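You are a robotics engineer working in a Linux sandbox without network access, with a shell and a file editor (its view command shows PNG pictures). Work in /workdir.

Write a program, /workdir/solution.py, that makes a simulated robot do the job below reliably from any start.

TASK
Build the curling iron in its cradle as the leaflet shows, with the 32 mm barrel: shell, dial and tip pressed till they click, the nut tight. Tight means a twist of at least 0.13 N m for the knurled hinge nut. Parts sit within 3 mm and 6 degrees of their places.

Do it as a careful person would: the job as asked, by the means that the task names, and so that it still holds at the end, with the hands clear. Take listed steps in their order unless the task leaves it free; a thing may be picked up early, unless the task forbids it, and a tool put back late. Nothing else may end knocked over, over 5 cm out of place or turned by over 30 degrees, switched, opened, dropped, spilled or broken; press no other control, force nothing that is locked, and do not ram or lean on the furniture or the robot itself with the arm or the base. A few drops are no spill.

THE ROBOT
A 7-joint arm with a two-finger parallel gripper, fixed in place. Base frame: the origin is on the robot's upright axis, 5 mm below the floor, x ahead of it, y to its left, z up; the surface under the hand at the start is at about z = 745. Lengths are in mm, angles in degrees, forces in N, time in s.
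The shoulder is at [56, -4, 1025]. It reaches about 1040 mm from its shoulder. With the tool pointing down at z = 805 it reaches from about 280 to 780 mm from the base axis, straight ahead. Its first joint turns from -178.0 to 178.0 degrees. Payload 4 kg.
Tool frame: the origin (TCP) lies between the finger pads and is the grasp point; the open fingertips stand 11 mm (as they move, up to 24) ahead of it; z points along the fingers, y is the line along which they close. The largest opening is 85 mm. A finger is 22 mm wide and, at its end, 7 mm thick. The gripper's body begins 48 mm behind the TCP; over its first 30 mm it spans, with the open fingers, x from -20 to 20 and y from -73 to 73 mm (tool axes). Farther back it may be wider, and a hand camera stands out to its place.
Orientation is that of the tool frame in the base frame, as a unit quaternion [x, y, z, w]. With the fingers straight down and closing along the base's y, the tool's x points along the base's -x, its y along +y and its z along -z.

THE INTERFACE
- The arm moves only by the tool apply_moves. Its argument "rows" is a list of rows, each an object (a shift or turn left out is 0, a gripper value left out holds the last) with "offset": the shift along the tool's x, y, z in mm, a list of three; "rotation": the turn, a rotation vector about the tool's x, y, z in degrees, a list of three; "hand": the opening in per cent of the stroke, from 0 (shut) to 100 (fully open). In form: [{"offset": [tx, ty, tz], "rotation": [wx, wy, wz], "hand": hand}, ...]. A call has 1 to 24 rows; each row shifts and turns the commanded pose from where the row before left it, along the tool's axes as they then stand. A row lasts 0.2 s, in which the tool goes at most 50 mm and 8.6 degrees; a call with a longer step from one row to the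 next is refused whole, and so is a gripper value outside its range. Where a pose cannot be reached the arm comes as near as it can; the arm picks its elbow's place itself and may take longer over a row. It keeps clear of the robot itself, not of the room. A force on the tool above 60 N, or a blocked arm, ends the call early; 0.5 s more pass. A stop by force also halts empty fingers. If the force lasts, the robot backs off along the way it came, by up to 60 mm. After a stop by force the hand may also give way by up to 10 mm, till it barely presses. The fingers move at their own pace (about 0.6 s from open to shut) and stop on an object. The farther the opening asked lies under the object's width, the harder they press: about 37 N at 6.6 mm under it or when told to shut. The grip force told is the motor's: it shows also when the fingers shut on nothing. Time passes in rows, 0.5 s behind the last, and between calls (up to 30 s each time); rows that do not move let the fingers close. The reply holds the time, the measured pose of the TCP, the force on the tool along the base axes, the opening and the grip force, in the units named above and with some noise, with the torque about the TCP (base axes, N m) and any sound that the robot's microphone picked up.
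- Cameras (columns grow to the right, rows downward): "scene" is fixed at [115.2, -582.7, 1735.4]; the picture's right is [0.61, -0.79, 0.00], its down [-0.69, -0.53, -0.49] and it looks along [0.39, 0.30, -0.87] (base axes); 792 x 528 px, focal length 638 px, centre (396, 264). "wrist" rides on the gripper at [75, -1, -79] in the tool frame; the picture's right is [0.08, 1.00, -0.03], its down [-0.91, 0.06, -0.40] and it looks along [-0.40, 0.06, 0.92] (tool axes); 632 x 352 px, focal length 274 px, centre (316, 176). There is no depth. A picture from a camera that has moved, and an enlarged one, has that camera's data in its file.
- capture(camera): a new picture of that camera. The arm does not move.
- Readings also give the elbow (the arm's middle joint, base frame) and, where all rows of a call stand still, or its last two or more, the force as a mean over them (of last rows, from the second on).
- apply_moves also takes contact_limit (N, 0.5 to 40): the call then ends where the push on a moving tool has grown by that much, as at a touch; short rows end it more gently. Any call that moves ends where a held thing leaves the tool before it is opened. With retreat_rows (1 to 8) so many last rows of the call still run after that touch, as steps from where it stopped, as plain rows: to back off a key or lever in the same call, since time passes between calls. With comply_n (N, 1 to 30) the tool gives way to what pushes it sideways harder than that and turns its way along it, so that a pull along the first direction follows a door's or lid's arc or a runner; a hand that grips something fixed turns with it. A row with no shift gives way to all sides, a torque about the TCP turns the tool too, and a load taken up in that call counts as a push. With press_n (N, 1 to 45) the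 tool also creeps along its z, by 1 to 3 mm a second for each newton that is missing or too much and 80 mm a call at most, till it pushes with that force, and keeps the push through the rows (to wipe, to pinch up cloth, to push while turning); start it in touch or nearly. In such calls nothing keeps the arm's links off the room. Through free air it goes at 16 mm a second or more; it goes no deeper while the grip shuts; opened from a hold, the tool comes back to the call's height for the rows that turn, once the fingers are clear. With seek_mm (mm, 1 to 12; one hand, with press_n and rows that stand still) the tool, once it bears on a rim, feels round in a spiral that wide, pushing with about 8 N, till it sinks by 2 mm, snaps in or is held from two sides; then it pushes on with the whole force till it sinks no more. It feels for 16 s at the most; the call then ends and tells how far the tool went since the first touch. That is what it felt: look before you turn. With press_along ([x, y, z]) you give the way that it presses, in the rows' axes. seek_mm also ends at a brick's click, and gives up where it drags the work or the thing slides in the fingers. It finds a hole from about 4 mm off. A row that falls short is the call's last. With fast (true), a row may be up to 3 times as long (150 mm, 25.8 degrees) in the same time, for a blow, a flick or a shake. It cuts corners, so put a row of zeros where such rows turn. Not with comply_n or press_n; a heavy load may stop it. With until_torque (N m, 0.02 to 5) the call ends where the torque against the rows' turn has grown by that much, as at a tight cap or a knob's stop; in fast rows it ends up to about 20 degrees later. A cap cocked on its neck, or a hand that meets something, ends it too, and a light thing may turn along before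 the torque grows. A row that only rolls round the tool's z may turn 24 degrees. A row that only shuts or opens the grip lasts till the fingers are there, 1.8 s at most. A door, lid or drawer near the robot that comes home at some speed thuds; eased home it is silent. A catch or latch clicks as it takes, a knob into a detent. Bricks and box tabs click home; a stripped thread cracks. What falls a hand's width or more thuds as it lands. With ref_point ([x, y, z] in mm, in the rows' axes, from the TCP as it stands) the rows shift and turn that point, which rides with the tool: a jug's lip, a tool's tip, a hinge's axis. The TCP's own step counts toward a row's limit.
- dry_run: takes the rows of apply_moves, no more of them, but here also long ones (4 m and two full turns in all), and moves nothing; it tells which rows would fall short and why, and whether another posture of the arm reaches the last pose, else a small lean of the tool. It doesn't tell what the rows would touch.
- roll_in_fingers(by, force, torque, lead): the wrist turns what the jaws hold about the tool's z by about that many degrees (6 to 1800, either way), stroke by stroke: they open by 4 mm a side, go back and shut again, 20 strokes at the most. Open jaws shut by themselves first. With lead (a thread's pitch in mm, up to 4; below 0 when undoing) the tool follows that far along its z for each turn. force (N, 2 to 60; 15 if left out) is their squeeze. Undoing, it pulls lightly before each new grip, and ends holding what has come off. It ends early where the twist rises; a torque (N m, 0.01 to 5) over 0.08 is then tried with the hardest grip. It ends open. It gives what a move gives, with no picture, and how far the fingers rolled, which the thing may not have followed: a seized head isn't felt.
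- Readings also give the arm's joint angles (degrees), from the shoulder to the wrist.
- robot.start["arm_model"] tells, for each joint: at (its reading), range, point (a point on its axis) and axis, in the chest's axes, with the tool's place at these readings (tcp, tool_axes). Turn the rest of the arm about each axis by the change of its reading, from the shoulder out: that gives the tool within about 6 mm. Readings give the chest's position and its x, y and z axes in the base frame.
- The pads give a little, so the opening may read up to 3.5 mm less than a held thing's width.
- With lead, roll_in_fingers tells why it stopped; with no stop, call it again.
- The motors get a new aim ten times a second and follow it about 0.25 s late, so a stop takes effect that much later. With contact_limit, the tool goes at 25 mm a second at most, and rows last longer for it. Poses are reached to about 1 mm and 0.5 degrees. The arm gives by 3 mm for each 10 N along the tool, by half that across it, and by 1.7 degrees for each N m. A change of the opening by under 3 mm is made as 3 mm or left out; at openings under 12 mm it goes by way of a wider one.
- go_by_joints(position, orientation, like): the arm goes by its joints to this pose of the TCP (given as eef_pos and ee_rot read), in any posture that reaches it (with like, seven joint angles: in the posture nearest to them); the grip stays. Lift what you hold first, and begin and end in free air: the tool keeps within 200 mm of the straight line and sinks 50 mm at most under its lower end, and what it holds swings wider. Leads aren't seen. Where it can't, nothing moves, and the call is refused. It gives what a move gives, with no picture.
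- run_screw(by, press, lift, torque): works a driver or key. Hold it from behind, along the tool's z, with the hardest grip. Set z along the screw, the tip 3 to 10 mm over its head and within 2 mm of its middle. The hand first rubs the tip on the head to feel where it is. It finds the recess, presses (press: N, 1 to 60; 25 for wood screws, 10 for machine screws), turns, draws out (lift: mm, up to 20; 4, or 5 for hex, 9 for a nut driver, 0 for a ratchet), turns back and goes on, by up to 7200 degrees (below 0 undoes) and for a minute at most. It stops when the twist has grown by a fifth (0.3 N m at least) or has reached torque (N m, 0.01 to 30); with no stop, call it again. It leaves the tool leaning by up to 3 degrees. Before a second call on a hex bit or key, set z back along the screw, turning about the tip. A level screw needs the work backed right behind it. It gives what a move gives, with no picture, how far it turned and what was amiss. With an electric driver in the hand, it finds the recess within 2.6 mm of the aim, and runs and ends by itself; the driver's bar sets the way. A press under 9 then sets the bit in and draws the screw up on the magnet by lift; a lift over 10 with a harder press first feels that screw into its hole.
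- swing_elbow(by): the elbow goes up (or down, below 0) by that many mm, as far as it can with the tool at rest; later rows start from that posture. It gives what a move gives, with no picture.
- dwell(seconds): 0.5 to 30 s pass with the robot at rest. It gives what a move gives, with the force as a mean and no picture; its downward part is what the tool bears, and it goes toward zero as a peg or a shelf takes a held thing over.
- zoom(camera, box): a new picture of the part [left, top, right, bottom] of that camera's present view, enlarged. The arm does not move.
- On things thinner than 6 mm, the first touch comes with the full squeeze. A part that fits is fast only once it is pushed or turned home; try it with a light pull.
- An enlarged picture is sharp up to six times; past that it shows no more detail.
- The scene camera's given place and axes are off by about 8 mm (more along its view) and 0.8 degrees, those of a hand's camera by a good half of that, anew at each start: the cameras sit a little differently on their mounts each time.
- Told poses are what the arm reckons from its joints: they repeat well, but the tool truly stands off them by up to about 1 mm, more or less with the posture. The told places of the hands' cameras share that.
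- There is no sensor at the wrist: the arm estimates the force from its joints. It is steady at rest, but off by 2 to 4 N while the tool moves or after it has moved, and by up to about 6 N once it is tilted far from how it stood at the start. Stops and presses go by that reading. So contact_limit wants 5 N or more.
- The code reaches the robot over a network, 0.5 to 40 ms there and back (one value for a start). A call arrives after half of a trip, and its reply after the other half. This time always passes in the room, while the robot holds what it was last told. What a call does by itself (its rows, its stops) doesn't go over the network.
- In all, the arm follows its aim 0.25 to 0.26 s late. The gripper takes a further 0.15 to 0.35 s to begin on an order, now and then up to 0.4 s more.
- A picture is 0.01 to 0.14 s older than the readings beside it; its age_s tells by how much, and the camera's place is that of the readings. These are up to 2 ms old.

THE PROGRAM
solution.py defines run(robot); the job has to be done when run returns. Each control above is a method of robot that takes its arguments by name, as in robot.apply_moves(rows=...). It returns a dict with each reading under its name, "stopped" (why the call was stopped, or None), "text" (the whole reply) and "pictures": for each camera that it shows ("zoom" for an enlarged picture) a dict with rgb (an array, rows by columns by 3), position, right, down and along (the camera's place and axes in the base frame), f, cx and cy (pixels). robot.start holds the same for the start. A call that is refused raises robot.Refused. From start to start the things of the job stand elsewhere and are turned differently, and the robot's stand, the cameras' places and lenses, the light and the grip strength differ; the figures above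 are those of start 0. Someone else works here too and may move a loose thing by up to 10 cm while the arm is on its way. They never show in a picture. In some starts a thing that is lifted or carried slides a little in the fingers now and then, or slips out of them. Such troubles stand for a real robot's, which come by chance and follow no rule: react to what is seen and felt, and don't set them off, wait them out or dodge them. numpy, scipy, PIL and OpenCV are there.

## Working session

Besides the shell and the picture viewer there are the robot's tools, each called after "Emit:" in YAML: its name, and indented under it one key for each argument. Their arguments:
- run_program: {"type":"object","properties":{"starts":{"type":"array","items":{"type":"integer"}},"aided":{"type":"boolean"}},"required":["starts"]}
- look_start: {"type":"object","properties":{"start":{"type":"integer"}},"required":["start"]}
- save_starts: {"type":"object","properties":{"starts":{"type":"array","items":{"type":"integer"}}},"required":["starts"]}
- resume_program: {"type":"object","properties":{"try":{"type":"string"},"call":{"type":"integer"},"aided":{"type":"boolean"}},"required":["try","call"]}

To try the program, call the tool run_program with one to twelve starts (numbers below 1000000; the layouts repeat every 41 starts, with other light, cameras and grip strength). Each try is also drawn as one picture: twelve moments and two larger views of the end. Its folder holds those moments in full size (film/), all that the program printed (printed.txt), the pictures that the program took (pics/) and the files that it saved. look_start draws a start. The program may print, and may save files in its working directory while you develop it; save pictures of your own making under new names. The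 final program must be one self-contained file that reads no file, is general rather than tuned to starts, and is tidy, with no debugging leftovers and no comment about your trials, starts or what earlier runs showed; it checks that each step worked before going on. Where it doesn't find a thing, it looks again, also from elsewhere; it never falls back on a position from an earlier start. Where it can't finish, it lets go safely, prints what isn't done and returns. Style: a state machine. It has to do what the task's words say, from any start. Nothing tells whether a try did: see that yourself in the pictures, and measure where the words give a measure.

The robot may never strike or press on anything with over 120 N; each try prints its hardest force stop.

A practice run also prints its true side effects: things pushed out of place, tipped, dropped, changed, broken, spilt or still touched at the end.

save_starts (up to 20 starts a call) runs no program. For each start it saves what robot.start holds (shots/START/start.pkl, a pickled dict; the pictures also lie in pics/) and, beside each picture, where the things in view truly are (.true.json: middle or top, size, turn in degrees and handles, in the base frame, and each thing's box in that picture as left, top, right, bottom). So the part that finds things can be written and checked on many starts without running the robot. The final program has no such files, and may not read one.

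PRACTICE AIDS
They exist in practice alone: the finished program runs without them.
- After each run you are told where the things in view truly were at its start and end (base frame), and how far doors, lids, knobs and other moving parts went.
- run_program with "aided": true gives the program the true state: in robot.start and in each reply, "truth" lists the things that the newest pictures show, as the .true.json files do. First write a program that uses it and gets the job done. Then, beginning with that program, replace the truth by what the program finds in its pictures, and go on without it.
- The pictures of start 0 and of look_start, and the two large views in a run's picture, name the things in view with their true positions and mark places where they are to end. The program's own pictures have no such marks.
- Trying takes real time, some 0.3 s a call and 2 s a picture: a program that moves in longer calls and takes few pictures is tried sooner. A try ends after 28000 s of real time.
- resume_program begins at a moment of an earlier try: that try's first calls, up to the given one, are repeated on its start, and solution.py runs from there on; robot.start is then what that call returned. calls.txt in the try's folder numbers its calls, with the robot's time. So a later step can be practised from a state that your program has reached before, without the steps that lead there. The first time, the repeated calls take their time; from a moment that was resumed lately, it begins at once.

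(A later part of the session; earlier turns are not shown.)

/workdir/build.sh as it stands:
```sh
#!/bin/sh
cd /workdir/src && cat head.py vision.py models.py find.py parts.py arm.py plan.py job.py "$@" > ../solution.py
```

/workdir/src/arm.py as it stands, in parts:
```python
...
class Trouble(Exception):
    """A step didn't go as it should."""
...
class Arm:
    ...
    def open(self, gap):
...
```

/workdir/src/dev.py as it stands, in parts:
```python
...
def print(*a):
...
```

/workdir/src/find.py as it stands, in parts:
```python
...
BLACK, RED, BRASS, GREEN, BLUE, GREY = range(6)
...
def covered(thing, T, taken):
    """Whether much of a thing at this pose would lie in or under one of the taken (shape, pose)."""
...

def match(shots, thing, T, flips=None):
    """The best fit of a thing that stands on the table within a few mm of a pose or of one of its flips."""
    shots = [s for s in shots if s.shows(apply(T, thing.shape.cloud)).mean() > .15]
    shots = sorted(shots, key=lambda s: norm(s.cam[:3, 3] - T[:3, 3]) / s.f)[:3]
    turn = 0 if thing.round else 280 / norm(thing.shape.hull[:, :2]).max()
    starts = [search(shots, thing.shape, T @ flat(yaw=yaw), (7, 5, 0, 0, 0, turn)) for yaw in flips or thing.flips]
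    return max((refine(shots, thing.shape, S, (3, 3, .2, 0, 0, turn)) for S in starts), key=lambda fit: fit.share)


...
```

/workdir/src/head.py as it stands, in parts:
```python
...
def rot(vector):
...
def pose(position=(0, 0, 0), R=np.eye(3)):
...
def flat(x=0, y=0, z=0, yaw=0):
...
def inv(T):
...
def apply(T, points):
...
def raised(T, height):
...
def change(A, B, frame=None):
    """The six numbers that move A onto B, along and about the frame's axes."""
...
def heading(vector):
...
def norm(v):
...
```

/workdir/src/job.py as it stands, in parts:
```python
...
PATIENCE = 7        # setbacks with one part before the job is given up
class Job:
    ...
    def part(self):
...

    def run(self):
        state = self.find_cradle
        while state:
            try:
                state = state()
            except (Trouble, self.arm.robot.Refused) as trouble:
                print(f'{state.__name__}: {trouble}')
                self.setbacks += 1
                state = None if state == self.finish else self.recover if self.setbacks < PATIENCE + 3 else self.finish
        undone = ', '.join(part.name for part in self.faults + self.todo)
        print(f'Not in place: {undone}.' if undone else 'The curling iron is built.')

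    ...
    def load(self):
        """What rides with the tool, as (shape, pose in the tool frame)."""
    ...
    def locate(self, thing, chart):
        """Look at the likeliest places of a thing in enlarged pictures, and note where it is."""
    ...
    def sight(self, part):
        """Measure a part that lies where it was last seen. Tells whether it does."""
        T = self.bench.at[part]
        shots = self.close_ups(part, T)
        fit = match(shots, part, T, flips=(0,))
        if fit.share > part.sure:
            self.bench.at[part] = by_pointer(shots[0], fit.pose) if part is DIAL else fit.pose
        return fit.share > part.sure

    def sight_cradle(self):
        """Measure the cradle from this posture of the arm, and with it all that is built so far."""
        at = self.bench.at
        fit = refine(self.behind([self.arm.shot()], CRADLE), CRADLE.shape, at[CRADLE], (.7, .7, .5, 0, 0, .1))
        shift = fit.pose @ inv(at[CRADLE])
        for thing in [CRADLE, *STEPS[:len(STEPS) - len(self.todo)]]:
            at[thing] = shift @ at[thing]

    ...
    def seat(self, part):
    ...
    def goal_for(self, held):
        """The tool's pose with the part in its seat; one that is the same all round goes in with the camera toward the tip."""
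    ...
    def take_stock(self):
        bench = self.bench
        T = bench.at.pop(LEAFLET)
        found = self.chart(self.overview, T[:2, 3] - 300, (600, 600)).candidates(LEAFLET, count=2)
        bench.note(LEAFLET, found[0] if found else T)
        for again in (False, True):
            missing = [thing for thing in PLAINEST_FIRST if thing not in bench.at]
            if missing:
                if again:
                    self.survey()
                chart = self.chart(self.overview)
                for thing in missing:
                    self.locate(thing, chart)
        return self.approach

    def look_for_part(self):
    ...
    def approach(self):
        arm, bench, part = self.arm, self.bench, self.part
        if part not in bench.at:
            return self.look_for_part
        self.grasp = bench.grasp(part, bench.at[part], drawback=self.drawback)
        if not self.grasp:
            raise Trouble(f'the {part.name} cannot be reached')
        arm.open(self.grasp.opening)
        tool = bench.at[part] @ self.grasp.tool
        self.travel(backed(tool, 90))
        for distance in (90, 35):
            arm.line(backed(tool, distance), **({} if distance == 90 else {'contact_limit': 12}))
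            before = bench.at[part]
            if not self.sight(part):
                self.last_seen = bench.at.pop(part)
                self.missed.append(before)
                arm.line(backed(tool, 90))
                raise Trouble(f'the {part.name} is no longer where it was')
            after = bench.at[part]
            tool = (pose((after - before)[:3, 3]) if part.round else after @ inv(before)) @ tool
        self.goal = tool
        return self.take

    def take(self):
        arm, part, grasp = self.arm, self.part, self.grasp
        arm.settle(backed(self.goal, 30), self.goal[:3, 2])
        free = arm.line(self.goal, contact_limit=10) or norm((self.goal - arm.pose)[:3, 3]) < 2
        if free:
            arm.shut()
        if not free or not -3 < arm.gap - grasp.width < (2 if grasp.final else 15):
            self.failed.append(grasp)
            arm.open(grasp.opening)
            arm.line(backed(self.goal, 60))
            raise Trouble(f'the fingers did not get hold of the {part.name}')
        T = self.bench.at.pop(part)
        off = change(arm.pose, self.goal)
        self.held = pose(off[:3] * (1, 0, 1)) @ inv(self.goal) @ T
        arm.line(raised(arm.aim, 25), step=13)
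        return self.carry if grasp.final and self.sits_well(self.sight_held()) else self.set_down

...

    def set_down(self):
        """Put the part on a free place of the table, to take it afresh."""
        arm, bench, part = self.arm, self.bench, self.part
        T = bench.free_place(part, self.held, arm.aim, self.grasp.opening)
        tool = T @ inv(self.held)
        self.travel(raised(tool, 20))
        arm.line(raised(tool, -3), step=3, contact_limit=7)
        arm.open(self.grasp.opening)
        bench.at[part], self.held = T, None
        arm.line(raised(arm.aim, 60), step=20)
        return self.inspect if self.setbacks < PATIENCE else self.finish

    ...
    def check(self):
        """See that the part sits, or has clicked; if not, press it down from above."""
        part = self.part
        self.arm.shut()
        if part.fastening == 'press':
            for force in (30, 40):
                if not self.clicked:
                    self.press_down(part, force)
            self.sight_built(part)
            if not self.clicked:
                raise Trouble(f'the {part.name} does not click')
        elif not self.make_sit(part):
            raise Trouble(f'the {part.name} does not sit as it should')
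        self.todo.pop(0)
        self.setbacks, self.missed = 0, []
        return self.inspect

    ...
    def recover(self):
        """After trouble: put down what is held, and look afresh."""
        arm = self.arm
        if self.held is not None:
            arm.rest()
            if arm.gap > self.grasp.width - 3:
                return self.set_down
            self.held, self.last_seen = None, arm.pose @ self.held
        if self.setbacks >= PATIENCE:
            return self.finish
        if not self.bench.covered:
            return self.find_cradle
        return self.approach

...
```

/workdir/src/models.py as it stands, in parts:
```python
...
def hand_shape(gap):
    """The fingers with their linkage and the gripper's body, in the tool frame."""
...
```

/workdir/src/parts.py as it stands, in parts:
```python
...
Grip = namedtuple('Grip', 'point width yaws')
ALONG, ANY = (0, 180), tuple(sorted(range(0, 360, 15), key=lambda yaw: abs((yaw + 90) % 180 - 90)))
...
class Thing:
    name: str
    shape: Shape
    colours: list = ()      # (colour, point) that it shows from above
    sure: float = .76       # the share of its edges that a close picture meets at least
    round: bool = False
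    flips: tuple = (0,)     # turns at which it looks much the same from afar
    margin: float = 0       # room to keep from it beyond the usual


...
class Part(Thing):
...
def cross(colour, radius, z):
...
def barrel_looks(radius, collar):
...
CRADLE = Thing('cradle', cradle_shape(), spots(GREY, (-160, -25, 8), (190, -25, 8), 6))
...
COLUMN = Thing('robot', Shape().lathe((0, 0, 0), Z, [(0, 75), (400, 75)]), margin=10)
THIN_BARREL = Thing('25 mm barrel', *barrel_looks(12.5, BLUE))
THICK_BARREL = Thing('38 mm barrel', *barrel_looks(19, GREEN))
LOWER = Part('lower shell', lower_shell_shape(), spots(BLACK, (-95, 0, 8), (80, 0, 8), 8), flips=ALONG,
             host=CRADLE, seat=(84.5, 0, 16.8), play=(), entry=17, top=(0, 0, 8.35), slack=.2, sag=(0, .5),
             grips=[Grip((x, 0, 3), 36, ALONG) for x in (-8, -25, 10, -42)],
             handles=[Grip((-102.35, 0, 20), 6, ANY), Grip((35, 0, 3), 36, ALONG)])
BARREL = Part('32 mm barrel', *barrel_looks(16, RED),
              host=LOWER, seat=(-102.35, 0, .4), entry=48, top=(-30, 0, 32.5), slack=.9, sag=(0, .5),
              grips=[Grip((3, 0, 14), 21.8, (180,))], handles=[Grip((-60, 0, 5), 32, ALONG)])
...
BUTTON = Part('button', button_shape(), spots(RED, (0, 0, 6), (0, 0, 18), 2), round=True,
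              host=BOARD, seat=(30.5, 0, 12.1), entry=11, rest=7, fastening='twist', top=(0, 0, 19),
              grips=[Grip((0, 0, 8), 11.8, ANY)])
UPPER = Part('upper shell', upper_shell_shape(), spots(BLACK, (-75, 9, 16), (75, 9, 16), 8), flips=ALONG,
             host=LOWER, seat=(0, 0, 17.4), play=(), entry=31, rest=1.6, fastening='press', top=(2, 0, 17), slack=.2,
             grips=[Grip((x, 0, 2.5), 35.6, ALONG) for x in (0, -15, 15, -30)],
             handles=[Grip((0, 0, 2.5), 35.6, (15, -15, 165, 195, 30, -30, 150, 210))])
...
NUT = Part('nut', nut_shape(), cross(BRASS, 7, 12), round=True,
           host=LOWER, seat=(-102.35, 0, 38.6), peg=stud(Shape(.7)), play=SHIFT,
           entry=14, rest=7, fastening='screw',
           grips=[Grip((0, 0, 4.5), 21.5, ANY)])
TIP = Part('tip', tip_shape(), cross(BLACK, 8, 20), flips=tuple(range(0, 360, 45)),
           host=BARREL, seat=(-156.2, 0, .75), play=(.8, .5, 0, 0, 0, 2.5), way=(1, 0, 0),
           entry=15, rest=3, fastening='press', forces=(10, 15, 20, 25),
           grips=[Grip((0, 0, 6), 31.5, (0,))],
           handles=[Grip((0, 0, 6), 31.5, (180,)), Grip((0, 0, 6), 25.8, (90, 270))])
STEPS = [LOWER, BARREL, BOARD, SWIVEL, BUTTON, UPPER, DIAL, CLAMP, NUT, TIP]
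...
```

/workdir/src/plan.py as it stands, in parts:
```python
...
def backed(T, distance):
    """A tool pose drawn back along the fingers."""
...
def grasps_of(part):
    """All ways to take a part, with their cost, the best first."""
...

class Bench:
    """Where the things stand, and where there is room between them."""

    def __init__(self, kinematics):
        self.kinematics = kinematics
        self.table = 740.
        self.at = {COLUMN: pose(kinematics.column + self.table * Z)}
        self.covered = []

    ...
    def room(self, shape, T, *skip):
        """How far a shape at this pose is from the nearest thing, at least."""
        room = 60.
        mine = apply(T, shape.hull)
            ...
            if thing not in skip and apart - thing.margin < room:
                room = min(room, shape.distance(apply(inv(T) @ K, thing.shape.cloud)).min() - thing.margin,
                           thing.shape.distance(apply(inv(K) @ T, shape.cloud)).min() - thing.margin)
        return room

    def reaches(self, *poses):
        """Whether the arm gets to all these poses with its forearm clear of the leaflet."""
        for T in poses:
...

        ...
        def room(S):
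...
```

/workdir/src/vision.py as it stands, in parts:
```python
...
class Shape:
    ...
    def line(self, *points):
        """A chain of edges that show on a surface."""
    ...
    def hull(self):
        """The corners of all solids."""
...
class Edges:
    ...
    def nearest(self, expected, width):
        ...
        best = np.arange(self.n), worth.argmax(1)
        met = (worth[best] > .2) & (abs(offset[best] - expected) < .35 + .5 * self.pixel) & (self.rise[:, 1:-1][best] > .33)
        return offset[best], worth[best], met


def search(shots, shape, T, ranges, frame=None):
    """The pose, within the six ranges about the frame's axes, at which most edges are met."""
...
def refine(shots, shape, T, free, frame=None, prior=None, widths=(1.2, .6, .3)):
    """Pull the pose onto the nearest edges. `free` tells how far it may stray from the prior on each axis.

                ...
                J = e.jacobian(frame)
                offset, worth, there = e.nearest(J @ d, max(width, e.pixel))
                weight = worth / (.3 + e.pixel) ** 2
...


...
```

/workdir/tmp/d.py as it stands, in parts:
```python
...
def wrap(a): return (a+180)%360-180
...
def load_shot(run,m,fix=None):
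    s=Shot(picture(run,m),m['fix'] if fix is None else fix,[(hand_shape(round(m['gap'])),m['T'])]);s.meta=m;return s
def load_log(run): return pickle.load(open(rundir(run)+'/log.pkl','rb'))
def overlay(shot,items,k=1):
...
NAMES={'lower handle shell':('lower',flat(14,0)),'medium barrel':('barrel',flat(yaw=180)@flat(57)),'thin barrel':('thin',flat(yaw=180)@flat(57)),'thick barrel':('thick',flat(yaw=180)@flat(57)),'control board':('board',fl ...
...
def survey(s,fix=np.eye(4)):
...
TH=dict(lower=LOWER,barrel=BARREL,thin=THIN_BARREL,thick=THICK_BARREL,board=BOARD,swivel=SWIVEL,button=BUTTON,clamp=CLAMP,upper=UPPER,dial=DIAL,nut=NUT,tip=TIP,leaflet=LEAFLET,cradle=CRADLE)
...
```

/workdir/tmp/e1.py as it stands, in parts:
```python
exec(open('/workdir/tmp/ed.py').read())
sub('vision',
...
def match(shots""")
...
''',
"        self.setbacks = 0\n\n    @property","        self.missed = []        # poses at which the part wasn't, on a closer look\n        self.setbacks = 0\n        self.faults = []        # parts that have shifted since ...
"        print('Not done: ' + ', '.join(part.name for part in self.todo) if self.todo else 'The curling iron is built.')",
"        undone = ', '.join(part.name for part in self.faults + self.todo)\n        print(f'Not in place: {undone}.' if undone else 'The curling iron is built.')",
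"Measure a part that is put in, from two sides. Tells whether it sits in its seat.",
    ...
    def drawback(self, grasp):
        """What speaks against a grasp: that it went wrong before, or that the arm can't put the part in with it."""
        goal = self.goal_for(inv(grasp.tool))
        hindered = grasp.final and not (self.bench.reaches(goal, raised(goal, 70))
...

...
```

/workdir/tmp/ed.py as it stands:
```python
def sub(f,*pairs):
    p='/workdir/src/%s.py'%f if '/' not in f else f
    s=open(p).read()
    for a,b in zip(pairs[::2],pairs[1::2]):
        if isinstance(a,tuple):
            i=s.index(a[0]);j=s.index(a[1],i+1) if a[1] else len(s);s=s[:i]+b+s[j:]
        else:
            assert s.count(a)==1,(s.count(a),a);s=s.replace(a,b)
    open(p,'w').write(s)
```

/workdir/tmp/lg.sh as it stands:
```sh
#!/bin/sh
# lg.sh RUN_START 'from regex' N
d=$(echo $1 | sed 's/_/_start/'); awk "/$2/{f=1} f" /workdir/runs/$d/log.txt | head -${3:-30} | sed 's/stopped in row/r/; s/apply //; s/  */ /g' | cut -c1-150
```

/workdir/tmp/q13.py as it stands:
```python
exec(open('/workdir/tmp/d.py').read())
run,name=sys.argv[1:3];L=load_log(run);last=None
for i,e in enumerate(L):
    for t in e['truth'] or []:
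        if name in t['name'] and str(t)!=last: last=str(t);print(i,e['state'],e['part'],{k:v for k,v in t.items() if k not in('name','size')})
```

```bash
cd /workdir && grep 'sight_built' runs/034_start8/log.txt | awk 'NR%2==0' | sed 's/  */ /g'; tmp/lg.sh 034_8 'TAKE upper' 26; echo; tmp/lg.sh 034_15 'TAKE tip' 24
```

```text
 #37 sight_built lower shell 4 0.90 [ 0.72 0.33 -0.28 0.31 -0.13 0.02]
 #48 sight_built 32 mm barrel 4 0.93 [-0.1 0.55 -0.25 0.59 0.03 -0.3 ]
 #59 sight_built board 2 0.92 [0.47 0.7 0.57 0.12 0.08 0.04]
 #70 sight_built swivel 2 0.92 [ 0.53 0.25 -0.73 -0.5 -0.46 1.03]
 #81 sight_built button 2 0.98 [-1.58 0.15 1.56 0.51 -4.74 0.02]
 #84 sight_built button 2 0.98 [-1.92 0.37 -1.14 -0.46 0.11 0. ]
 #87 sight_built board 2 0.93 [-1.65 1.02 0.67 0.09 0.16 -0.05]
 #90 sight_built swivel 2 0.92 [-0.17 0.4 -0.13 -0.43 -0.1 0.91]
 #95 sight_built board 2 0.92 [-1.45 0.97 0.08 0.04 -0.04 0. ]
 #98 sight_built swivel 2 0.91 [-0.28 0.47 0.01 -0.2 0.86 0.65]
 #108 sight_built board 2 0.85 [-0.06 0.89 0.3 0.4 0.16 -0.02]
 #111 sight_built swivel 2 0.93 [ 0.13 0.58 -0.07 -0.43 0.75 0.65]
 #121 sight_built board 2 0.88 [0.96 0.98 0.29 0.19 0.09 0.03]
 #124 sight_built swivel 2 0.90 [ 0.84 0.33 -0.39 -0.41 0.72 0.65]
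478 t563 cpu43 TAKE upper shell polar [706. -59. 766. -72. -10. -3.] final False opening 50 width 35.6
 484 F [1.53, 3.56, 2.46] gap 36.0 
485 t571 cpu43 SET_DOWN upper shell 
489 t579 cpu44 INSPECT upper shell 
 #93 sight_cradle cradle 1 0.93 [-0.2 -0.04 -0.09 0. 0. 0.02]
 #94 sight_built board 2 0.92 [-1.45 0.98 0.08 0.04 -0.04 0. ]
 #95 sight_built board 2 0.92 [-1.45 0.97 0.08 0.04 -0.04 0. ]
 #96 sight_cradle cradle 1 0.94 [ 0.03 0.01 0.11 -0. -0. -0.03]
 #97 sight_built swivel 2 0.92 [-0.26 0.46 -0.01 -0.23 0.79 0.68]
 #98 sight_built swivel 2 0.91 [-0.28 0.47 0.01 -0.2 0.86 0.65]
503 t593 cpu44 APPROACH upper shell 
 #99 sight upper shell 2 0.77 [ 0.15 -0.46 -0.23 0. 0. 0.17]
 #100 sight upper shell 3 0.80 [ 0.29 0.02 -0.04 0. 0. 0.02]
514 t602 cpu45 TAKE upper shell polar [660. -78. 765. 112. -0. -0.] final True opening 50 width 35.6
 520 F [0.54, 1.82, 1.49] gap 36.0 
 #101 sight_held upper shell 3 0.77 [-0.33 -0.52 0. -0. -0. 0.09]
 #102 sight_held upper shell 3 0.77 [-0.36 -0.51 0.14 -0. -0.16 0.08]
525 t611 cpu45 CARRY upper shell 
 #103 sight_held upper shell 3 0.77 [-0.02 0.04 -0. -0. -0. -0.01]
 #104 sight_held upper shell 3 0.77 [-0.02 0.04 -0.02 0. -0.01 -0.01]
 #105 sight_cradle cradle 1 0.92 [-0.12 0.33 0.27 -0. -0. -0. ]
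532 t620 cpu45 INSERT upper shell 
 537 6 err [0.24 0.2 8.67] rot [ 0.1 -0.4 0. ] F [-0.1, 3.5, 2.4] gap 36.0 r 24 
 542 6 err [ 0.15 -0.51 8.37] rot [-0. -0.4 0.1] F [2.5, 3.3, 2.4] gap 36.0 r 6 
 546 6 err [-0.59 0.44 8.67] rot [ 0.3 0. -0.5] F [-0.1, 2.6, 1.9] gap 36.0 r 8 
 550 6 err [ 1.4 -0.16 8.47] rot [-0.2 -0.3 -0. ] F [0.4, 0.4, 1.0] gap 36.0 r 7 

600 t875 cpu42 TAKE tip polar [ 567. 10. 769. -138. 0. -0.] final True opening 40 width 31.5
 603 F [0.5, 1.41, 0.92] gap 30.8 
 #125 sight_held tip 1 0.97 [-0.67 0.33 -0. 0. 0. -0. ]
 #126 sight_held tip 1 1.00 [-0.03 0.24 -0.94 -0. 0.05 -0. ]
606 t881 cpu42 CARRY tip 
 #127 sight_held tip 1 0.93 [-0.01 0.01 -0. -0. 0. -0.01]
 #128 sight_held tip 1 0.96 [ 0.64 -0.09 -0.95 -0. 0.05 -0.02]
 #129 sight_cradle cradle 1 1.00 [0.1 0.05 0.1 0. 0. 0.01]
 #130 sight_host 32 mm barrel 2 1.00 [ 0.88 0.15 0. -0. 0. 0.38]
612 t884 cpu43 INSERT tip 
 618 6 err [-13.69 2.4 5.95] rot [0.1 0.1 0.2] F [0.0, -1.1, 4.3] gap 30.8 r 7 
 625 6 err [-15.17 2.96 6.45] rot [0.5 0.7 0.2] F [2.4, -0.2, 1.2] gap 30.8 r 8 
 632 6 err [-17.28 2.84 6.15] rot [0.7 0.4 0.1] F [0.7, 0.5, 2.4] gap 30.8 r 7 
 639 6 err [-18.3 0.8 4.25] rot [0.1 0.7 0.2] F [0.3, 0.4, 2.7] gap 30.8 r 7 
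 646 6 err [-17.01 1.93 4.55] rot [0.7 0.6 0.2] F [-0.1, 1.2, 2.2] gap 30.8 r 10 
 653 6 err [-16.38 0.66 4.25] rot [0.6 0.4 0.2] F [0.5, 1.1, 1.2] gap 30.8 r 9 
 660 6 err [-14.59 1.06 3.95] rot [0.6 0.6 0.2] F [0.6, 1.6, 1.6] gap 30.8 r 10 
 667 6 err [-13.3 1.83 4.15] rot [ 0.5 0.9 -0. ] F [1.5, 0.8, 0.8] gap 30.8 r 10 
 674 6 err [-12.83 0.45 3.95] rot [0.4 0.6 0.2] F [1.4, 1.1, 1.5] gap 30.8 r 9 
 681 6 err [-11.9 -0.01 3.45] rot [-0. 0.7 0.6] F [1.7, 0.4, 1.5] gap 30.8 r 9 
 688 6 err [-11.2 0.73 3.65] rot [0. 0.8 0.5] F [-0.1, 0.8, 1.6] gap 30.8 r 9 
 695 6 err [-11.53 0.5 3.35] rot [0.4 0.6 0.2] F [0.9, -1.1, 1.6] gap 30.8 r 9 
 702 6 err [-9.96 -0. 3.25] rot [0.4 0.6 0.2] F [1.5, -1.8, 0.9] gap 30.8 r 10 
 709 6 err [-9.8 0.47 3.05] rot [-0.2 0.6 -0. ] F [1.3, -0.4, 1.5] gap 30.8 r 10 
```

```bash
cd /workdir && awk '/INSERT upper/{f=1;next} /RELEASE|RECOVER/{if(f)printf " ||\n";f=0} f&&/err/{gsub(/.*err /,"");gsub(/ rot.*/,"");gsub(/  */," ");printf "%s",$0}' runs/034_start8/log.txt; tmp/lg.sh 034_8 'INSERT button' 14;  W=420 python3 tmp/v.py 034_8 84,87,103
```

```text
[0.24 0.2 8.67][ 0.15 -0.51 8.37][-0.59 0.44 8.67][ 1.4 -0.16 8.47][-0.07 1.23 8.37][-0.33 0.26 8.37][1.27 1.14 8.57][0.74 0.21 8.47][ 0.18 -0.87 8.37][-1.23 0.44 8.37][-0.38 -0.16 8.47][0.9 1.61 8.27][-0.71 1.24 8.37][-0.72 -0.69 8.47][ 0.77 -0.65 8.47][ 0.35 -1.24 8.37][0.88 0.83 8.37][-1.62 0.13 8.27][-0.38 0.98 8.47][-0.2 -1.03 8.37][ 0.66 -0.99 8.57][-1.3 1.66 7.97][0.56 1.72 8.27][ 1.99 -0.58 8.27] ||
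[0.08 0.4 8.39][ 0.65 -0.17 8.49][-0.53 0.04 8.49][0.49 0.85 8.49][-0.66 1.34 8.59][-0.31 0.09 8.59][ 0.36 -0.28 8.29][-0.59 0.76 8.59][-0.04 -1.23 8.39][-0.92 0.38 8.39][1.16 0.48 8.29][1.28 0.32 8.79][0.25 1.8 8.69][-0.36 -0.33 8.49][ 1.15 -0.16 8.59][-0.19 -0.71 8.59][-1.26 -0.65 8.49][1.36 1.53 8.49][-1.43 0.86 8.69][ 0.88 -0.62 7.99][-1.13 -0.81 8.49][0.11 1.82 8.49][-0.37 -0.97 8.49][ 1.55 -0.99 8.59] ||
[-0.31 0.55 8.37][-0.22 0.11 8.37][ 0.55 -0.05 8.47][-0.48 0.29 8.47][0.46 1.03 8.47][-0.67 -0.12 8.77][-0.18 -0.75 8.27][1.02 0.96 8.37][0.64 0.15 8.47][-1.19 0.87 8.27][0.5 1.31 8.37][-0.89 -0.16 8.57][ 0.68 -0.71 8.37][1.11 0.52 8.67][-0.44 1.85 8.27][-0.6 -0.7 8.47][-1.83 -0.26 8.37][ 0.1 -1.42 8.17][ 2.1 -0.74 8.47][0.65 0.79 8.47][ 0.92 -0.52 8.27][-1.48 0.26 8.57][1.95 0.92 8.27][-1.27 -0.97 8.27] ||
420 t494 cpu41 INSERT button 
 424 6 err [0.2 0.13 4.57] rot [-0.2 0.1 0.1] F [1.5, 2.4, 4.4] gap 12.0 
424 t499 cpu41 TWIST button 
 425 40 err [-0.44 0.14 2.27] rot [ 0.2 -0.2 0.1] F [2.0, 0.8, 3.1] gap 12.0 
 426 40 err [-0.13 0.39 1.17] rot [ 0.2 -0.3 -0.3] F [-0.6, 2.0, 4.4] gap 12.0 
 427 40 err [-0.44 0.14 -0.13] rot [ 0.2 -0.4 -0.2] F [-1.0, 2.2, 4.4] gap 12.0 
 428 40 err [-0.15 0.25 -1.23] rot [ 0.1 -0. -0.3] F [-0.6, 3.1, 4.9] gap 12.0 
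428 t507 cpu41 RELEASE button 
432 t512 cpu41 CHECK button 
 #79 sight_cradle cradle 1 0.91 [-0.27 -0.09 -0.23 0. -0. 0.03]
 #80 sight_built button 2 0.98 [-1.6 0.15 1.54 0.51 -4.63 0. ]
 #81 sight_built button 2 0.98 [-1.58 0.15 1.56 0.51 -4.74 0.02]
 443 6 err [ 3.32 0.04 10.17] rot [0. 4.2 0. ] F [1.1, 1.4, 2.3] gap 0.0 r 12 
 444 15 err [3.81 0.56 7.97] rot [0.2 4.3 0. ] F [1.5, 0.2, 3.7] gap 0.0 r 11 
7
```

View /workdir/tmp/a.png

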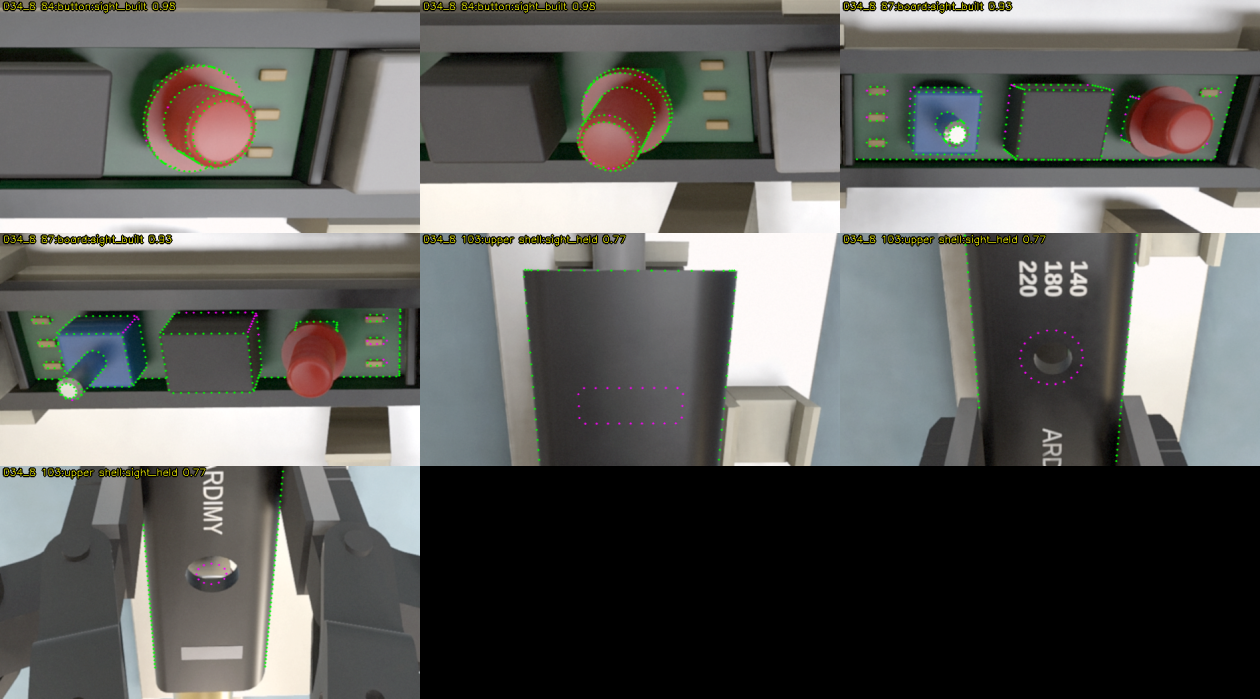

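```bash
cd /workdir && grep 'locate upper' runs/034_start8/log.txt; tmp/lg.sh 034_15 'TAKE tip' 60 | tail -36 | cut -c1-110;  W=420 python3 tmp/v.py 034_15 127,129,130
```

```text
   #11 locate upper shell 2 0.69 [ -0.09   0.2   -0.15   0.     0.   179.77]
   #12 locate upper shell 1 0.33 [ 1.48 -1.18  0.01 -0.    0.   -0.04]
   #13 locate upper shell 1 0.37 [-0.3  -3.97 -0.   -0.    0.   -0.04]
 716 6 err [-9.48 -0.52 2.85] rot [ 0.2 0.7 -0. ] F [2.2, -0.3, 1.5] gap 30.8 r 10 
 723 6 err [-9.67 0.81 2.85] rot [ 0.2 0.7 -0.3] F [2.4, 0.0, 0.9] gap 30.8 r 9 
 730 6 err [-10.26 1.13 2.85] rot [0. 0.5 0.6] F [0.0, -1.2, 0.8] gap 30.8 r 8 
 737 6 err [-9.32 -0.04 2.65] rot [ 0.2 0.8 -0. ] F [0.2, 0.6, 0.8] gap 30.8 r 9 
 744 6 err [-9.31 -1.13 2.65] rot [0.3 0.8 0.2] F [1.0, 0.4, 2.0] gap 30.8 r 9 
 751 6 err [-11.82 1.27 2.65] rot [0.1 0.6 0.2] F [2.1, 0.2, 2.3] gap 30.8 r 7 
 758 6 err [-9.56 0.64 2.35] rot [0. 0.5 0.2] F [-0.5, 2.1, 0.4] gap 30.8 r 10 
 765 6 err [-8.82 -1.64 2.35] rot [0.2 0.6 0.6] F [0.8, 2.1, -0.7] gap 30.8 r 10 
 772 6 err [-8.81 -0.78 2.35] rot [-0.1 0.7 0.1] F [1.4, 1.3, -0.3] gap 30.8 r 9 
 779 6 err [-10.49 1.82 2.55] rot [ 0.2 0.7 -0. ] F [0.7, 0.9, 0.9] gap 30.8 r 7 
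!! insert: the tip does not go in
781 t1044 cpu43 RECOVER tip 
782 t1045 cpu43 SET_DOWN tip 
786 t1052 cpu43 INSPECT tip 
786 t1052 cpu43 APPROACH tip 
 #131 sight tip 1 0.87 [-1.09 0.31 0.07 -0. -0. -0. ]
 #132 sight tip 1 0.92 [ 0.04 0.11 0.15 0. -0. 0. ]
794 t1060 cpu43 TAKE tip polar [ 631. -2. 769. -111. -0. 0.] final True opening 46 width 31.5
 799 F [1.96, -0.22, 0.13] gap 30.8 
 #133 sight_held tip 1 0.94 [-0.26 0.31 -0. 0. 0. -0.03]
 #134 sight_held tip 1 0.98 [ 0.24 0.22 -0.76 -0. 0.02 -0.02]
802 t1067 cpu43 CARRY tip 
 #135 sight_held tip 1 0.95 [-0. 0.01 -0. -0. 0. -0.03]
 #136 sight_held tip 1 0.97 [ 0.52 -0.07 -0.75 0. 0.04 -0.02]
 #137 sight_cradle cradle 1 1.00 [0.06 0.04 0.24 0. 0. 0.02]
 #138 sight_host 32 mm barrel 2 1.00 [ 1.26 0.57 0. -0. 0. -0.28]
808 t1070 cpu44 INSERT tip 
 813 6 err [-10.08 -1.21 -0.05] rot [-0. -0. 0.] F [1.1, 0.9, 0.8] gap 30.8 r 10 
 819 6 err [-0.3 -0.4 0.25] rot [-0.2 -0.3 -0.5] F [2.4, 2.5, -1.1] gap 30.8 heard: snap
819 t1083 cpu44 PRESS tip 
819 t1083 cpu44 STRAIGHTEN tip 
820 t1084 cpu44 RELEASE tip 
824 t1089 cpu44 CHECK tip 
 #139 sight_cradle cradle 1 0.95 [-0.66 0.01 -0.14 0. -0. 0.01]
 #140 sight_built tip 2 0.79 [ 0.66 0.19 0.37 -0.01 -0.13 -0.75]
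 #141 sight_built tip 2 0.79 [ 0.65 0.19 0.37 -0.02 -0.11 -0.75]
4
```

View /workdir/tmp/a.png

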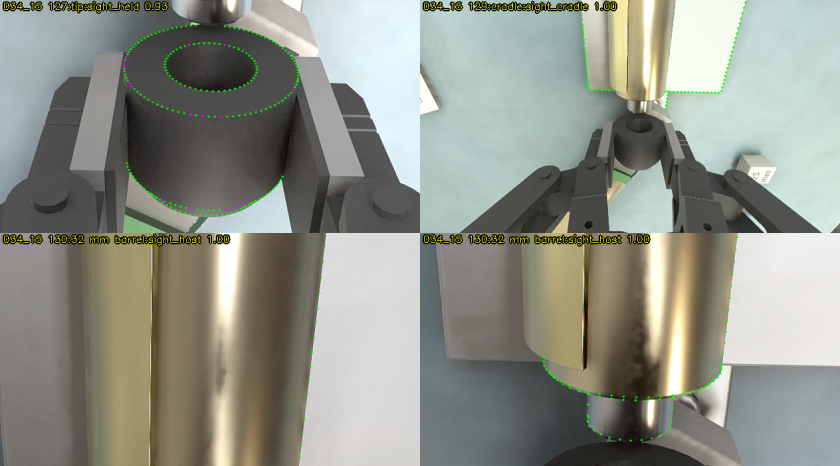

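```bash
cd /workdir && python3 tmp/q13.py 034_15 thick; cat > tmp/q15.py <<'E'
exec(open('/workdir/tmp/d.py').read())
F=pickle.load(open('data/fix.pkl','rb'))
for s in range(20):
    shots,T,z,tr=survey(s,F[s][0]);C=F[s][1]
    b=Bench.__new__(Bench);b.at={TH[k]:K for k,K in T.items()};seat={CRADLE:C};out=[]
    for p in STEPS:
        b.at.pop(p,None);S=seat[p]=seat[p.host]@pose(p.seat);g=grasps_of(p)[0][1];G=S@g.tool
        if p in(BUTTON,NUT): G=S@flat(yaw=180)@g.tool
        E=pose(-p.entry*(C[:3,:3]@p.way));h=hand_shape(round(g.width+8))
        r=[b.room(p.shape,S),b.room(p.shape,E@S),b.room(h,G),b.room(h,E@G)]
        if min(r)<10: out.append('%s %s'%(p.name,np.round(r)))
    print(s,*out)
E
python3 tmp/q15.py
```

```text
1 take_stock lower shell {'centre': [722.0, -105.0, 759.0], 'yaw': 19.0, 'tilt': 90, 'foot_top_z': [740.0, 779.0]}
131 approach tip {'centre': [719.0, -74.0, 759.0], 'yaw': 34.0, 'tilt': 90, 'foot_top_z': [740.0, 779.0]}
139 check tip {'centre': [718.0, -70.0, 759.0], 'yaw': 36.0, 'tilt': 90, 'foot_top_z': [740.0, 779.0]}
0
1
2 tip [10. -2. 14.  3.]
3
4
5
6 tip [20. 11. 16.  5.]
7 tip [21. 14.  7.  7.]
8
9
10
11
12
13
14
15 32 mm barrel [ 8. 30. 59. 60.] tip [-1. -6. -4. -4.]
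16
17
18
19
```

```bash
cd /workdir && cat > tmp/q16.py <<'E'
exec(open('/workdir/tmp/d.py').read())
RUNS=[os.path.basename(d).replace('_start','_') for d in sorted(glob.glob('runs/03[1-4]_*')) if os.path.exists(d+'/log.pkl')]
name=sys.argv[1];th=BY[name];turn=280/norm(th.shape.hull[:,:2]).max()
TRUE={TH[v[0]].name:(k,v[1]) for k,v in NAMES.items()}
R=[]
for run in RUNS:
    L=load_log(run)
    for i,e in enumerate(L):
        if e['tag']==sys.argv[2] and e['name']==name:
            n,off=TRUE[name];t=[t for t in e['truth'] or [] if t['name']==n]
            if not t or norm((e['T']@inv(off))[:2,3]-t[0]['centre'][:2])>6: continue
            T=e['T0']
            if abs(wrap(heading(T[:,0])-t[0]['yaw']))>90: T=T@flat(yaw=180)
            shots=[load_shot(run,m) for m in e['shots']]
            for s in shots: s.hiders+=[(BY[n].shape,K) for n,K in e['hiders']]
            row=[]
            for yaw in (0,180):
                S=search(shots,th.shape,T@flat(yaw=yaw),(7,5,0,0,0,turn));fr=(3,3,.2,0,0,turn)
                a=refine(shots,th.shape,S,fr).share
                row.append([a,refine(shots,th.shape,S,fr,widths=(2.4,1.2,.6,.3)).share,max([a]+[refine(shots,th.shape,S@flat(y=y),fr,widths=(.6,.3)).share for y in(-1,1)])])
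            R.append(row)
            if row[0][0]-row[1][0]<.12: print(run,i,np.array(row).T.ravel())
R=np.array(R);print(len(R),R[:,0].min(0),R[:,1].max(0),(R[:,0]-R[:,1]).min(0))
E
python3 tmp/q16.py 'upper shell' locate;python3 tmp/q16.py 'upper shell' sight
```

```text
031_2 9 [0.76 0.64 0.76 0.64 0.76 0.65]
032_12 7 [0.93 0.82 0.92 0.82 0.95 0.82]
033_8 11 [0.67 0.66 0.67 0.66 0.67 0.67]
034_8 11 [0.68 0.69 0.68 0.68 0.68 0.72]
30 [0.67 0.67 0.67] [0.84 0.84 0.84] [-0.    0.   -0.03]
031_2 94 [0.97 0.85 0.97 0.85 0.97 0.85]
032_12 84 [0.18 0.16 0.16 0.16 0.18 0.16]
033_1 84 [0.14 0.13 0.16 0.12 0.16 0.13]
033_7 77 [0.99 0.88 0.99 0.87 0.99 0.88]
78 [0.14 0.16 0.16] [0.88 0.87 0.88] [ 0.01 -0.01  0.02]
```

```bash
cd /workdir && cat > tmp/q10.py <<'E'
exec(open('/workdir/tmp/d.py').read())
run='033_8';L=load_log(run);e=L[11];shots=[load_shot(run,m) for m in e['shots']];sh=UPPER.shape
T=e['T']
cam=shots[0].cam[:3,3];c=apply(T,sh.hull.mean(0));ray=(c-cam)/norm(c-cam);print(ray)
for dz in (-8,-4,0,4,8):
    for T1 in (e['T0'],T):
        f=refine(shots,sh,pose(ray*dz)@T1,(9,9,9,0,0,2));print(dz,'%.2f'%f.share,change(T,f.pose))
        if f.share>.9: G=f.pose
ims=[overlay(shots[0],[(sh,K)],2)[100:600,350:950] for K in (T,G)]
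cv2.imwrite('tmp/a.png',np.hstack(ims))
E
python3 tmp/q10.py
```

```text
[ 0.3  -0.22 -0.93]
-8 0.97 [ 0.08  0.48 -1.71 -0.    0.    0.06]
-8 0.97 [ 0.08  0.48 -1.71 -0.    0.    0.06]
-4 0.97 [ 0.08  0.49 -1.74 -0.    0.    0.06]
-4 0.97 [ 0.08  0.49 -1.75 -0.    0.    0.06]
0 0.97 [ 0.08  0.5  -1.76 -0.    0.    0.06]
0 0.97 [ 0.08  0.5  -1.76 -0.    0.    0.06]
4 0.97 [ 0.08  0.51 -1.81 -0.    0.    0.06]
4 0.97 [ 0.08  0.51 -1.81 -0.    0.    0.07]
8 0.97 [ 0.09  0.53 -1.85 -0.    0.    0.06]
8 0.97 [ 0.09  0.53 -1.85 -0.    0.    0.06]
```

View /workdir/tmp/a.png

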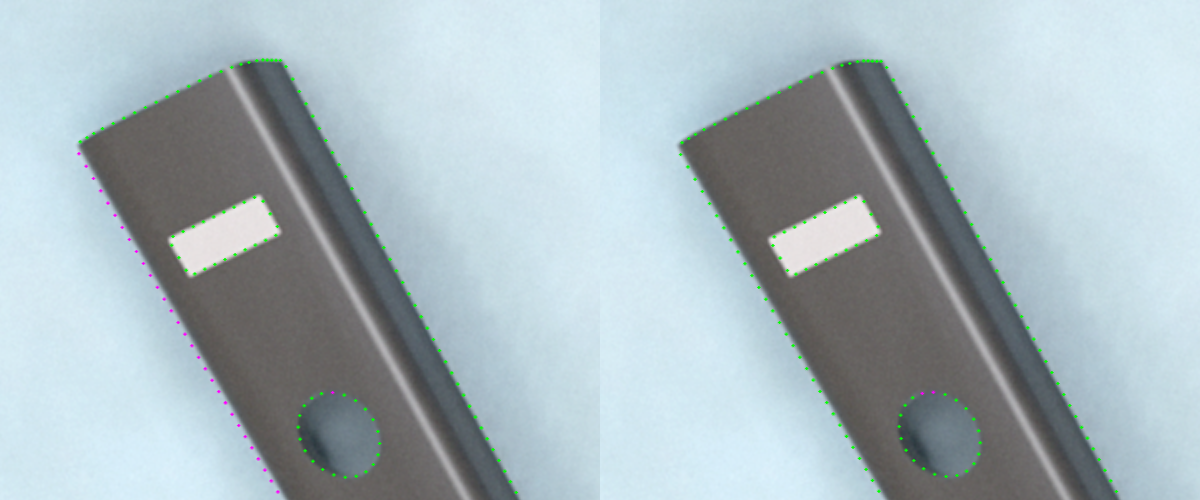

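```bash
cd /workdir && sed -i 's/< .35 + .5 \* self.pixel)/< .28 + 1.2 * self.pixel)/; s/e.nearest(J @ d, max(width, e.pixel))/e.nearest(J @ d, max(width, 1.3 * e.pixel))/' src/vision.py && cat > tmp/q17.py <<'E'
exec(open('/workdir/tmp/d.py').read())
RUNS=[os.path.basename(d).replace('_start','_') for d in sorted(glob.glob('runs/03[1-4]_*')) if os.path.exists(d+'/log.pkl')]
TRUE={TH[v[0]].name:(k,v[1]) for k,v in NAMES.items()}
R={}
for run in RUNS:
    for i,e in enumerate(load_log(run)):
        if e['tag']=='locate':
            name=e['name'];th=BY[name];n,off=TRUE[name];t=[t for t in e['truth'] or [] if t['name']==n]
            shots=[load_shot(run,m) for m in e['shots']]
            for s in shots: s.hiders+=[(BY[n].shape,K) for n,K in e['hiders']]
            f=match(shots,th,e['T0']);K=f.pose@inv(off)
            ok=bool(t) and norm(K[:2,3]-t[0]['centre'][:2])<6
            if ok and name in('upper shell','lower shell','swivel') and abs(wrap(heading(K[:,0])-t[0]['yaw']))>10: print('flip',run,i,name)
            if ok and name=='tip' and abs(wrap(heading(f.pose[:,0])-heading(e['T'][:,0])))>10: print('tip differs',run,i)
            if not covered(th,f.pose,[(BY[n].shape,K) for n,K in e['hiders']]): R.setdefault(name,([],[]))[not ok].append(f.share)
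            elif ok: print('covered',run,i)
for n,(a,b) in R.items(): print(n,np.sort(a)[:4],np.sort(b)[::-1][:4])
E
python3 tmp/q17.py
```

```text
32 mm barrel [0.76 0.77 0.92 0.94] [0.69 0.67 0.67 0.67]
38 mm barrel [0.86 0.89 0.9  0.91] []
25 mm barrel [0.79 0.88 0.88 0.88] [0.46 0.46]
board [0.94 0.94 0.95 0.95] []
clamp [0.75 0.75 0.84 0.86] [0.51 0.5  0.47 0.45]
lower shell [0.89 0.9  0.94 0.94] []
upper shell [0.75 0.76 0.76 0.76] [0.6  0.57 0.55 0.55]
button [0.85 0.86 0.89 0.92] []
nut [0.87 0.92 0.92 0.94] []
tip [0.77 0.77 0.78 0.78] [0.61 0.56 0.54]
dial [0.7  0.9  0.91 0.91] [0.35]
swivel [0.7  0.72 0.81 0.82] []
```

```bash
cd /workdir && cat > tmp/e2.py <<'E'
exec(open('/workdir/tmp/ed.py').read())
sub('find',
"""    return max((refine(shots, thing.shape, S, (3, 3, .2, 0, 0, turn)) for S in starts), key=lambda fit: fit.share)
""","""    fits = [refine(shots, thing.shape, S, (3, 3, .2, 0, 0, turn)) for S in starts]
    return max(fits, key=lambda fit: fit.share + .02 * (fit is fits[0]))
""")
sub('parts',"sure: float = .76 ","sure: float = .74 ",
("THIN_BARREL = ","\nLOWER = "),
"""THIN_BARREL, THICK_BARREL = SPARES = [
    Part(f'{size} mm barrel', *barrel_looks(size / 2, collar),
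         handles=[Grip((-60, 0, 5), size, ALONG), Grip((3, 0, 14), 21.8, ALONG), Grip((-110, 0, 5), size, ALONG)])
    for size, collar in ((25, BLUE), (38, GREEN))]
""",
"cross(BLACK, 8, 20), flips","cross(BLACK, 8, 20), sure=.64, flips",
"entry=15, rest=3, fastening='press', forces=(10","entry=14, rest=3, fastening='press', forces=(10")
sub('plan',
"class Bench:",'''def between(a, A, b, B):
    """How far two shapes at their poses are apart, at least."""
    return min(a.distance(apply(inv(A) @ B, b.cloud)).min(), b.distance(apply(inv(B) @ A, a.cloud)).min())


class Bench:''',
("                room = min(room, shape.distance","        return room"),
"""                room = min(room, between(shape, T, thing.shape, K) - thing.margin)
""",
"    def reaches(",'''    def off_lane(self, thing, T):
        """How far a thing at this pose is from the lane, beyond the cradle's end, in which the tip is put on."""
        seat = self.at[CRADLE] @ pose(np.sum([LOWER.seat, BARREL.seat, TIP.seat], 0))
        grasp = grasps_of(TIP)[0][1]
        load = (TIP.shape, np.eye(4)), (hand_shape(grasp.opening - 6), grasp.tool)
        return min(between(thing.shape, T, shape, seat @ flat(x) @ K) for shape, K in load for x in (0, -TIP.entry))

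    def reaches(''')
sub('job',
"""        fit = match(shots, part, T, flips=(0,))
""","""        fit = match(shots, part, T)
""",
"        for thing in [CRADLE, *STEPS[:len(STEPS) - len(self.todo)]]:","        for thing in [CRADLE, *(part for part in STEPS if part not in self.todo)]:",
"for part in self.faults + self.todo)","for part in STEPS if part in self.faults + self.todo)",
("        goal = self.goal_for(inv(grasp.tool))","    @property\n    def way"),
"""        cost = 30 * sum(grasp is other for other in self.failed)
        if grasp.final:
            goal = self.goal_for(inv(grasp.tool))
            above = raised(goal, 70)
            cost += 60 * (self.bench.room(hand_shape(grasp.opening), above) < 14 or not self.bench.reaches(goal, above))
        return cost

""",
"""                    self.locate(thing, chart)
        return self.approach""","""                    self.locate(thing, chart)
        self.todo[-1:-1] = [spare for spare in SPARES if spare in bench.at and bench.off_lane(spare, bench.at[spare]) < 2]
        return self.approach""",
"""            after = bench.at[part]
""","""            after = bench.at[part]
            if not part.round and norm(change(before, after)[3:]) > 20:
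                arm.line(backed(tool, 90))
                raise Trouble(f'the {part.name} lies another way round')
""",
"""        arm.line(raised(arm.aim, 25), step=13)
""","""        if part in SPARES:
            return self.shift_aside
        arm.line(raised(arm.aim, 25), step=13)
""",
"    def set_down(",'''    def shift_aside(self):
        """Slide a spare barrel out of the tip's lane, by no more than it takes."""
        arm, bench, spare = self.arm, self.bench, self.part
        tool, load = arm.aim, [(spare.shape, self.held), (hand_shape(self.grasp.opening), np.eye(4))]
        for distance, direction in product(range(6, 40, 3), range(0, 360, 15)):
            T = pose(distance * rot(direction * Z)[:, 0]) @ arm.aim
            if (bench.off_lane(spare, T @ self.held) > 6 and bench.reaches(T)
                    and all(bench.room(shape, T @ K) > 3 for shape, K in load)):
                tool = T
                break
        bench.at[spare], self.held = tool @ self.held, None
        self.next_part()
        try:
            arm.line(raised(tool, 1), step=4, contact_limit=20)
        finally:
            arm.open(self.grasp.opening)
            arm.line(backed(arm.aim, 70), step=20)
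        return self.approach

    def set_down(''',
"""        self.todo.pop(0)
        self.setbacks, self.missed = 0, []
""","""        self.next_part()
""",
"    def run(self):\n        state",'''    def next_part(self):
        self.todo.pop(0)
        self.setbacks, self.missed = 0, []

    def run(self):
        state''',
"""        if self.setbacks >= PATIENCE:
            return self.finish
""","""        if self.todo and self.part in SPARES and self.setbacks > 2:
            self.next_part()
        if self.setbacks >= PATIENCE or not self.todo:
            return self.finish
""")
E
python3 tmp/e2.py && ./build.sh dev.py && python3 tmp/lint.py; sed -i 's/def match(shots, thing, T, flips=None)/def match(shots, thing, T)/; s/for yaw in flips or thing.flips/for yaw in thing.flips/' src/find.py; ./build.sh dev.py; cat > tmp/q18.py <<'E'
exec(open('/workdir/tmp/d.py').read())
RUNS=[os.path.basename(d).replace('_start','_') for d in sorted(glob.glob('runs/03[1-4]_*')) if os.path.exists(d+'/log.pkl')]
R=[]
for run in RUNS:
    for i,e in enumerate(load_log(run)):
        if e['tag']=='sight' and e['name']=='tip':
            shots=[load_shot(run,m) for m in e['shots']]
            for s in shots: s.hiders+=[(BY[n].shape,K) for n,K in e['hiders']]
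            r=[]
            for y in range(0,360,45):
                TIP.flips=(y,);r.append(match(shots,TIP,e['T0']).share)
            R.append([r[0],r[4],max(r[1:4]+r[5:])])
R=np.array(R);print(R[np.argsort(R[:,0]-R[:,1])[:6]].T,R.min(0),R.max(0))
E
python3 tmp/q18.py
```

```text
unused ['os']
unused methods ['Job.twist', 'Job.press', 'Job.lay', 'Job.screw']
[[0.88 0.89 0.89 0.9  0.95 0.72]
 [0.73 0.7  0.69 0.68 0.74 0.48]
 [0.58 0.58 0.7  0.67 0.74 0.31]] [0.72 0.31 0.31] [0.98 0.74 0.74]
```

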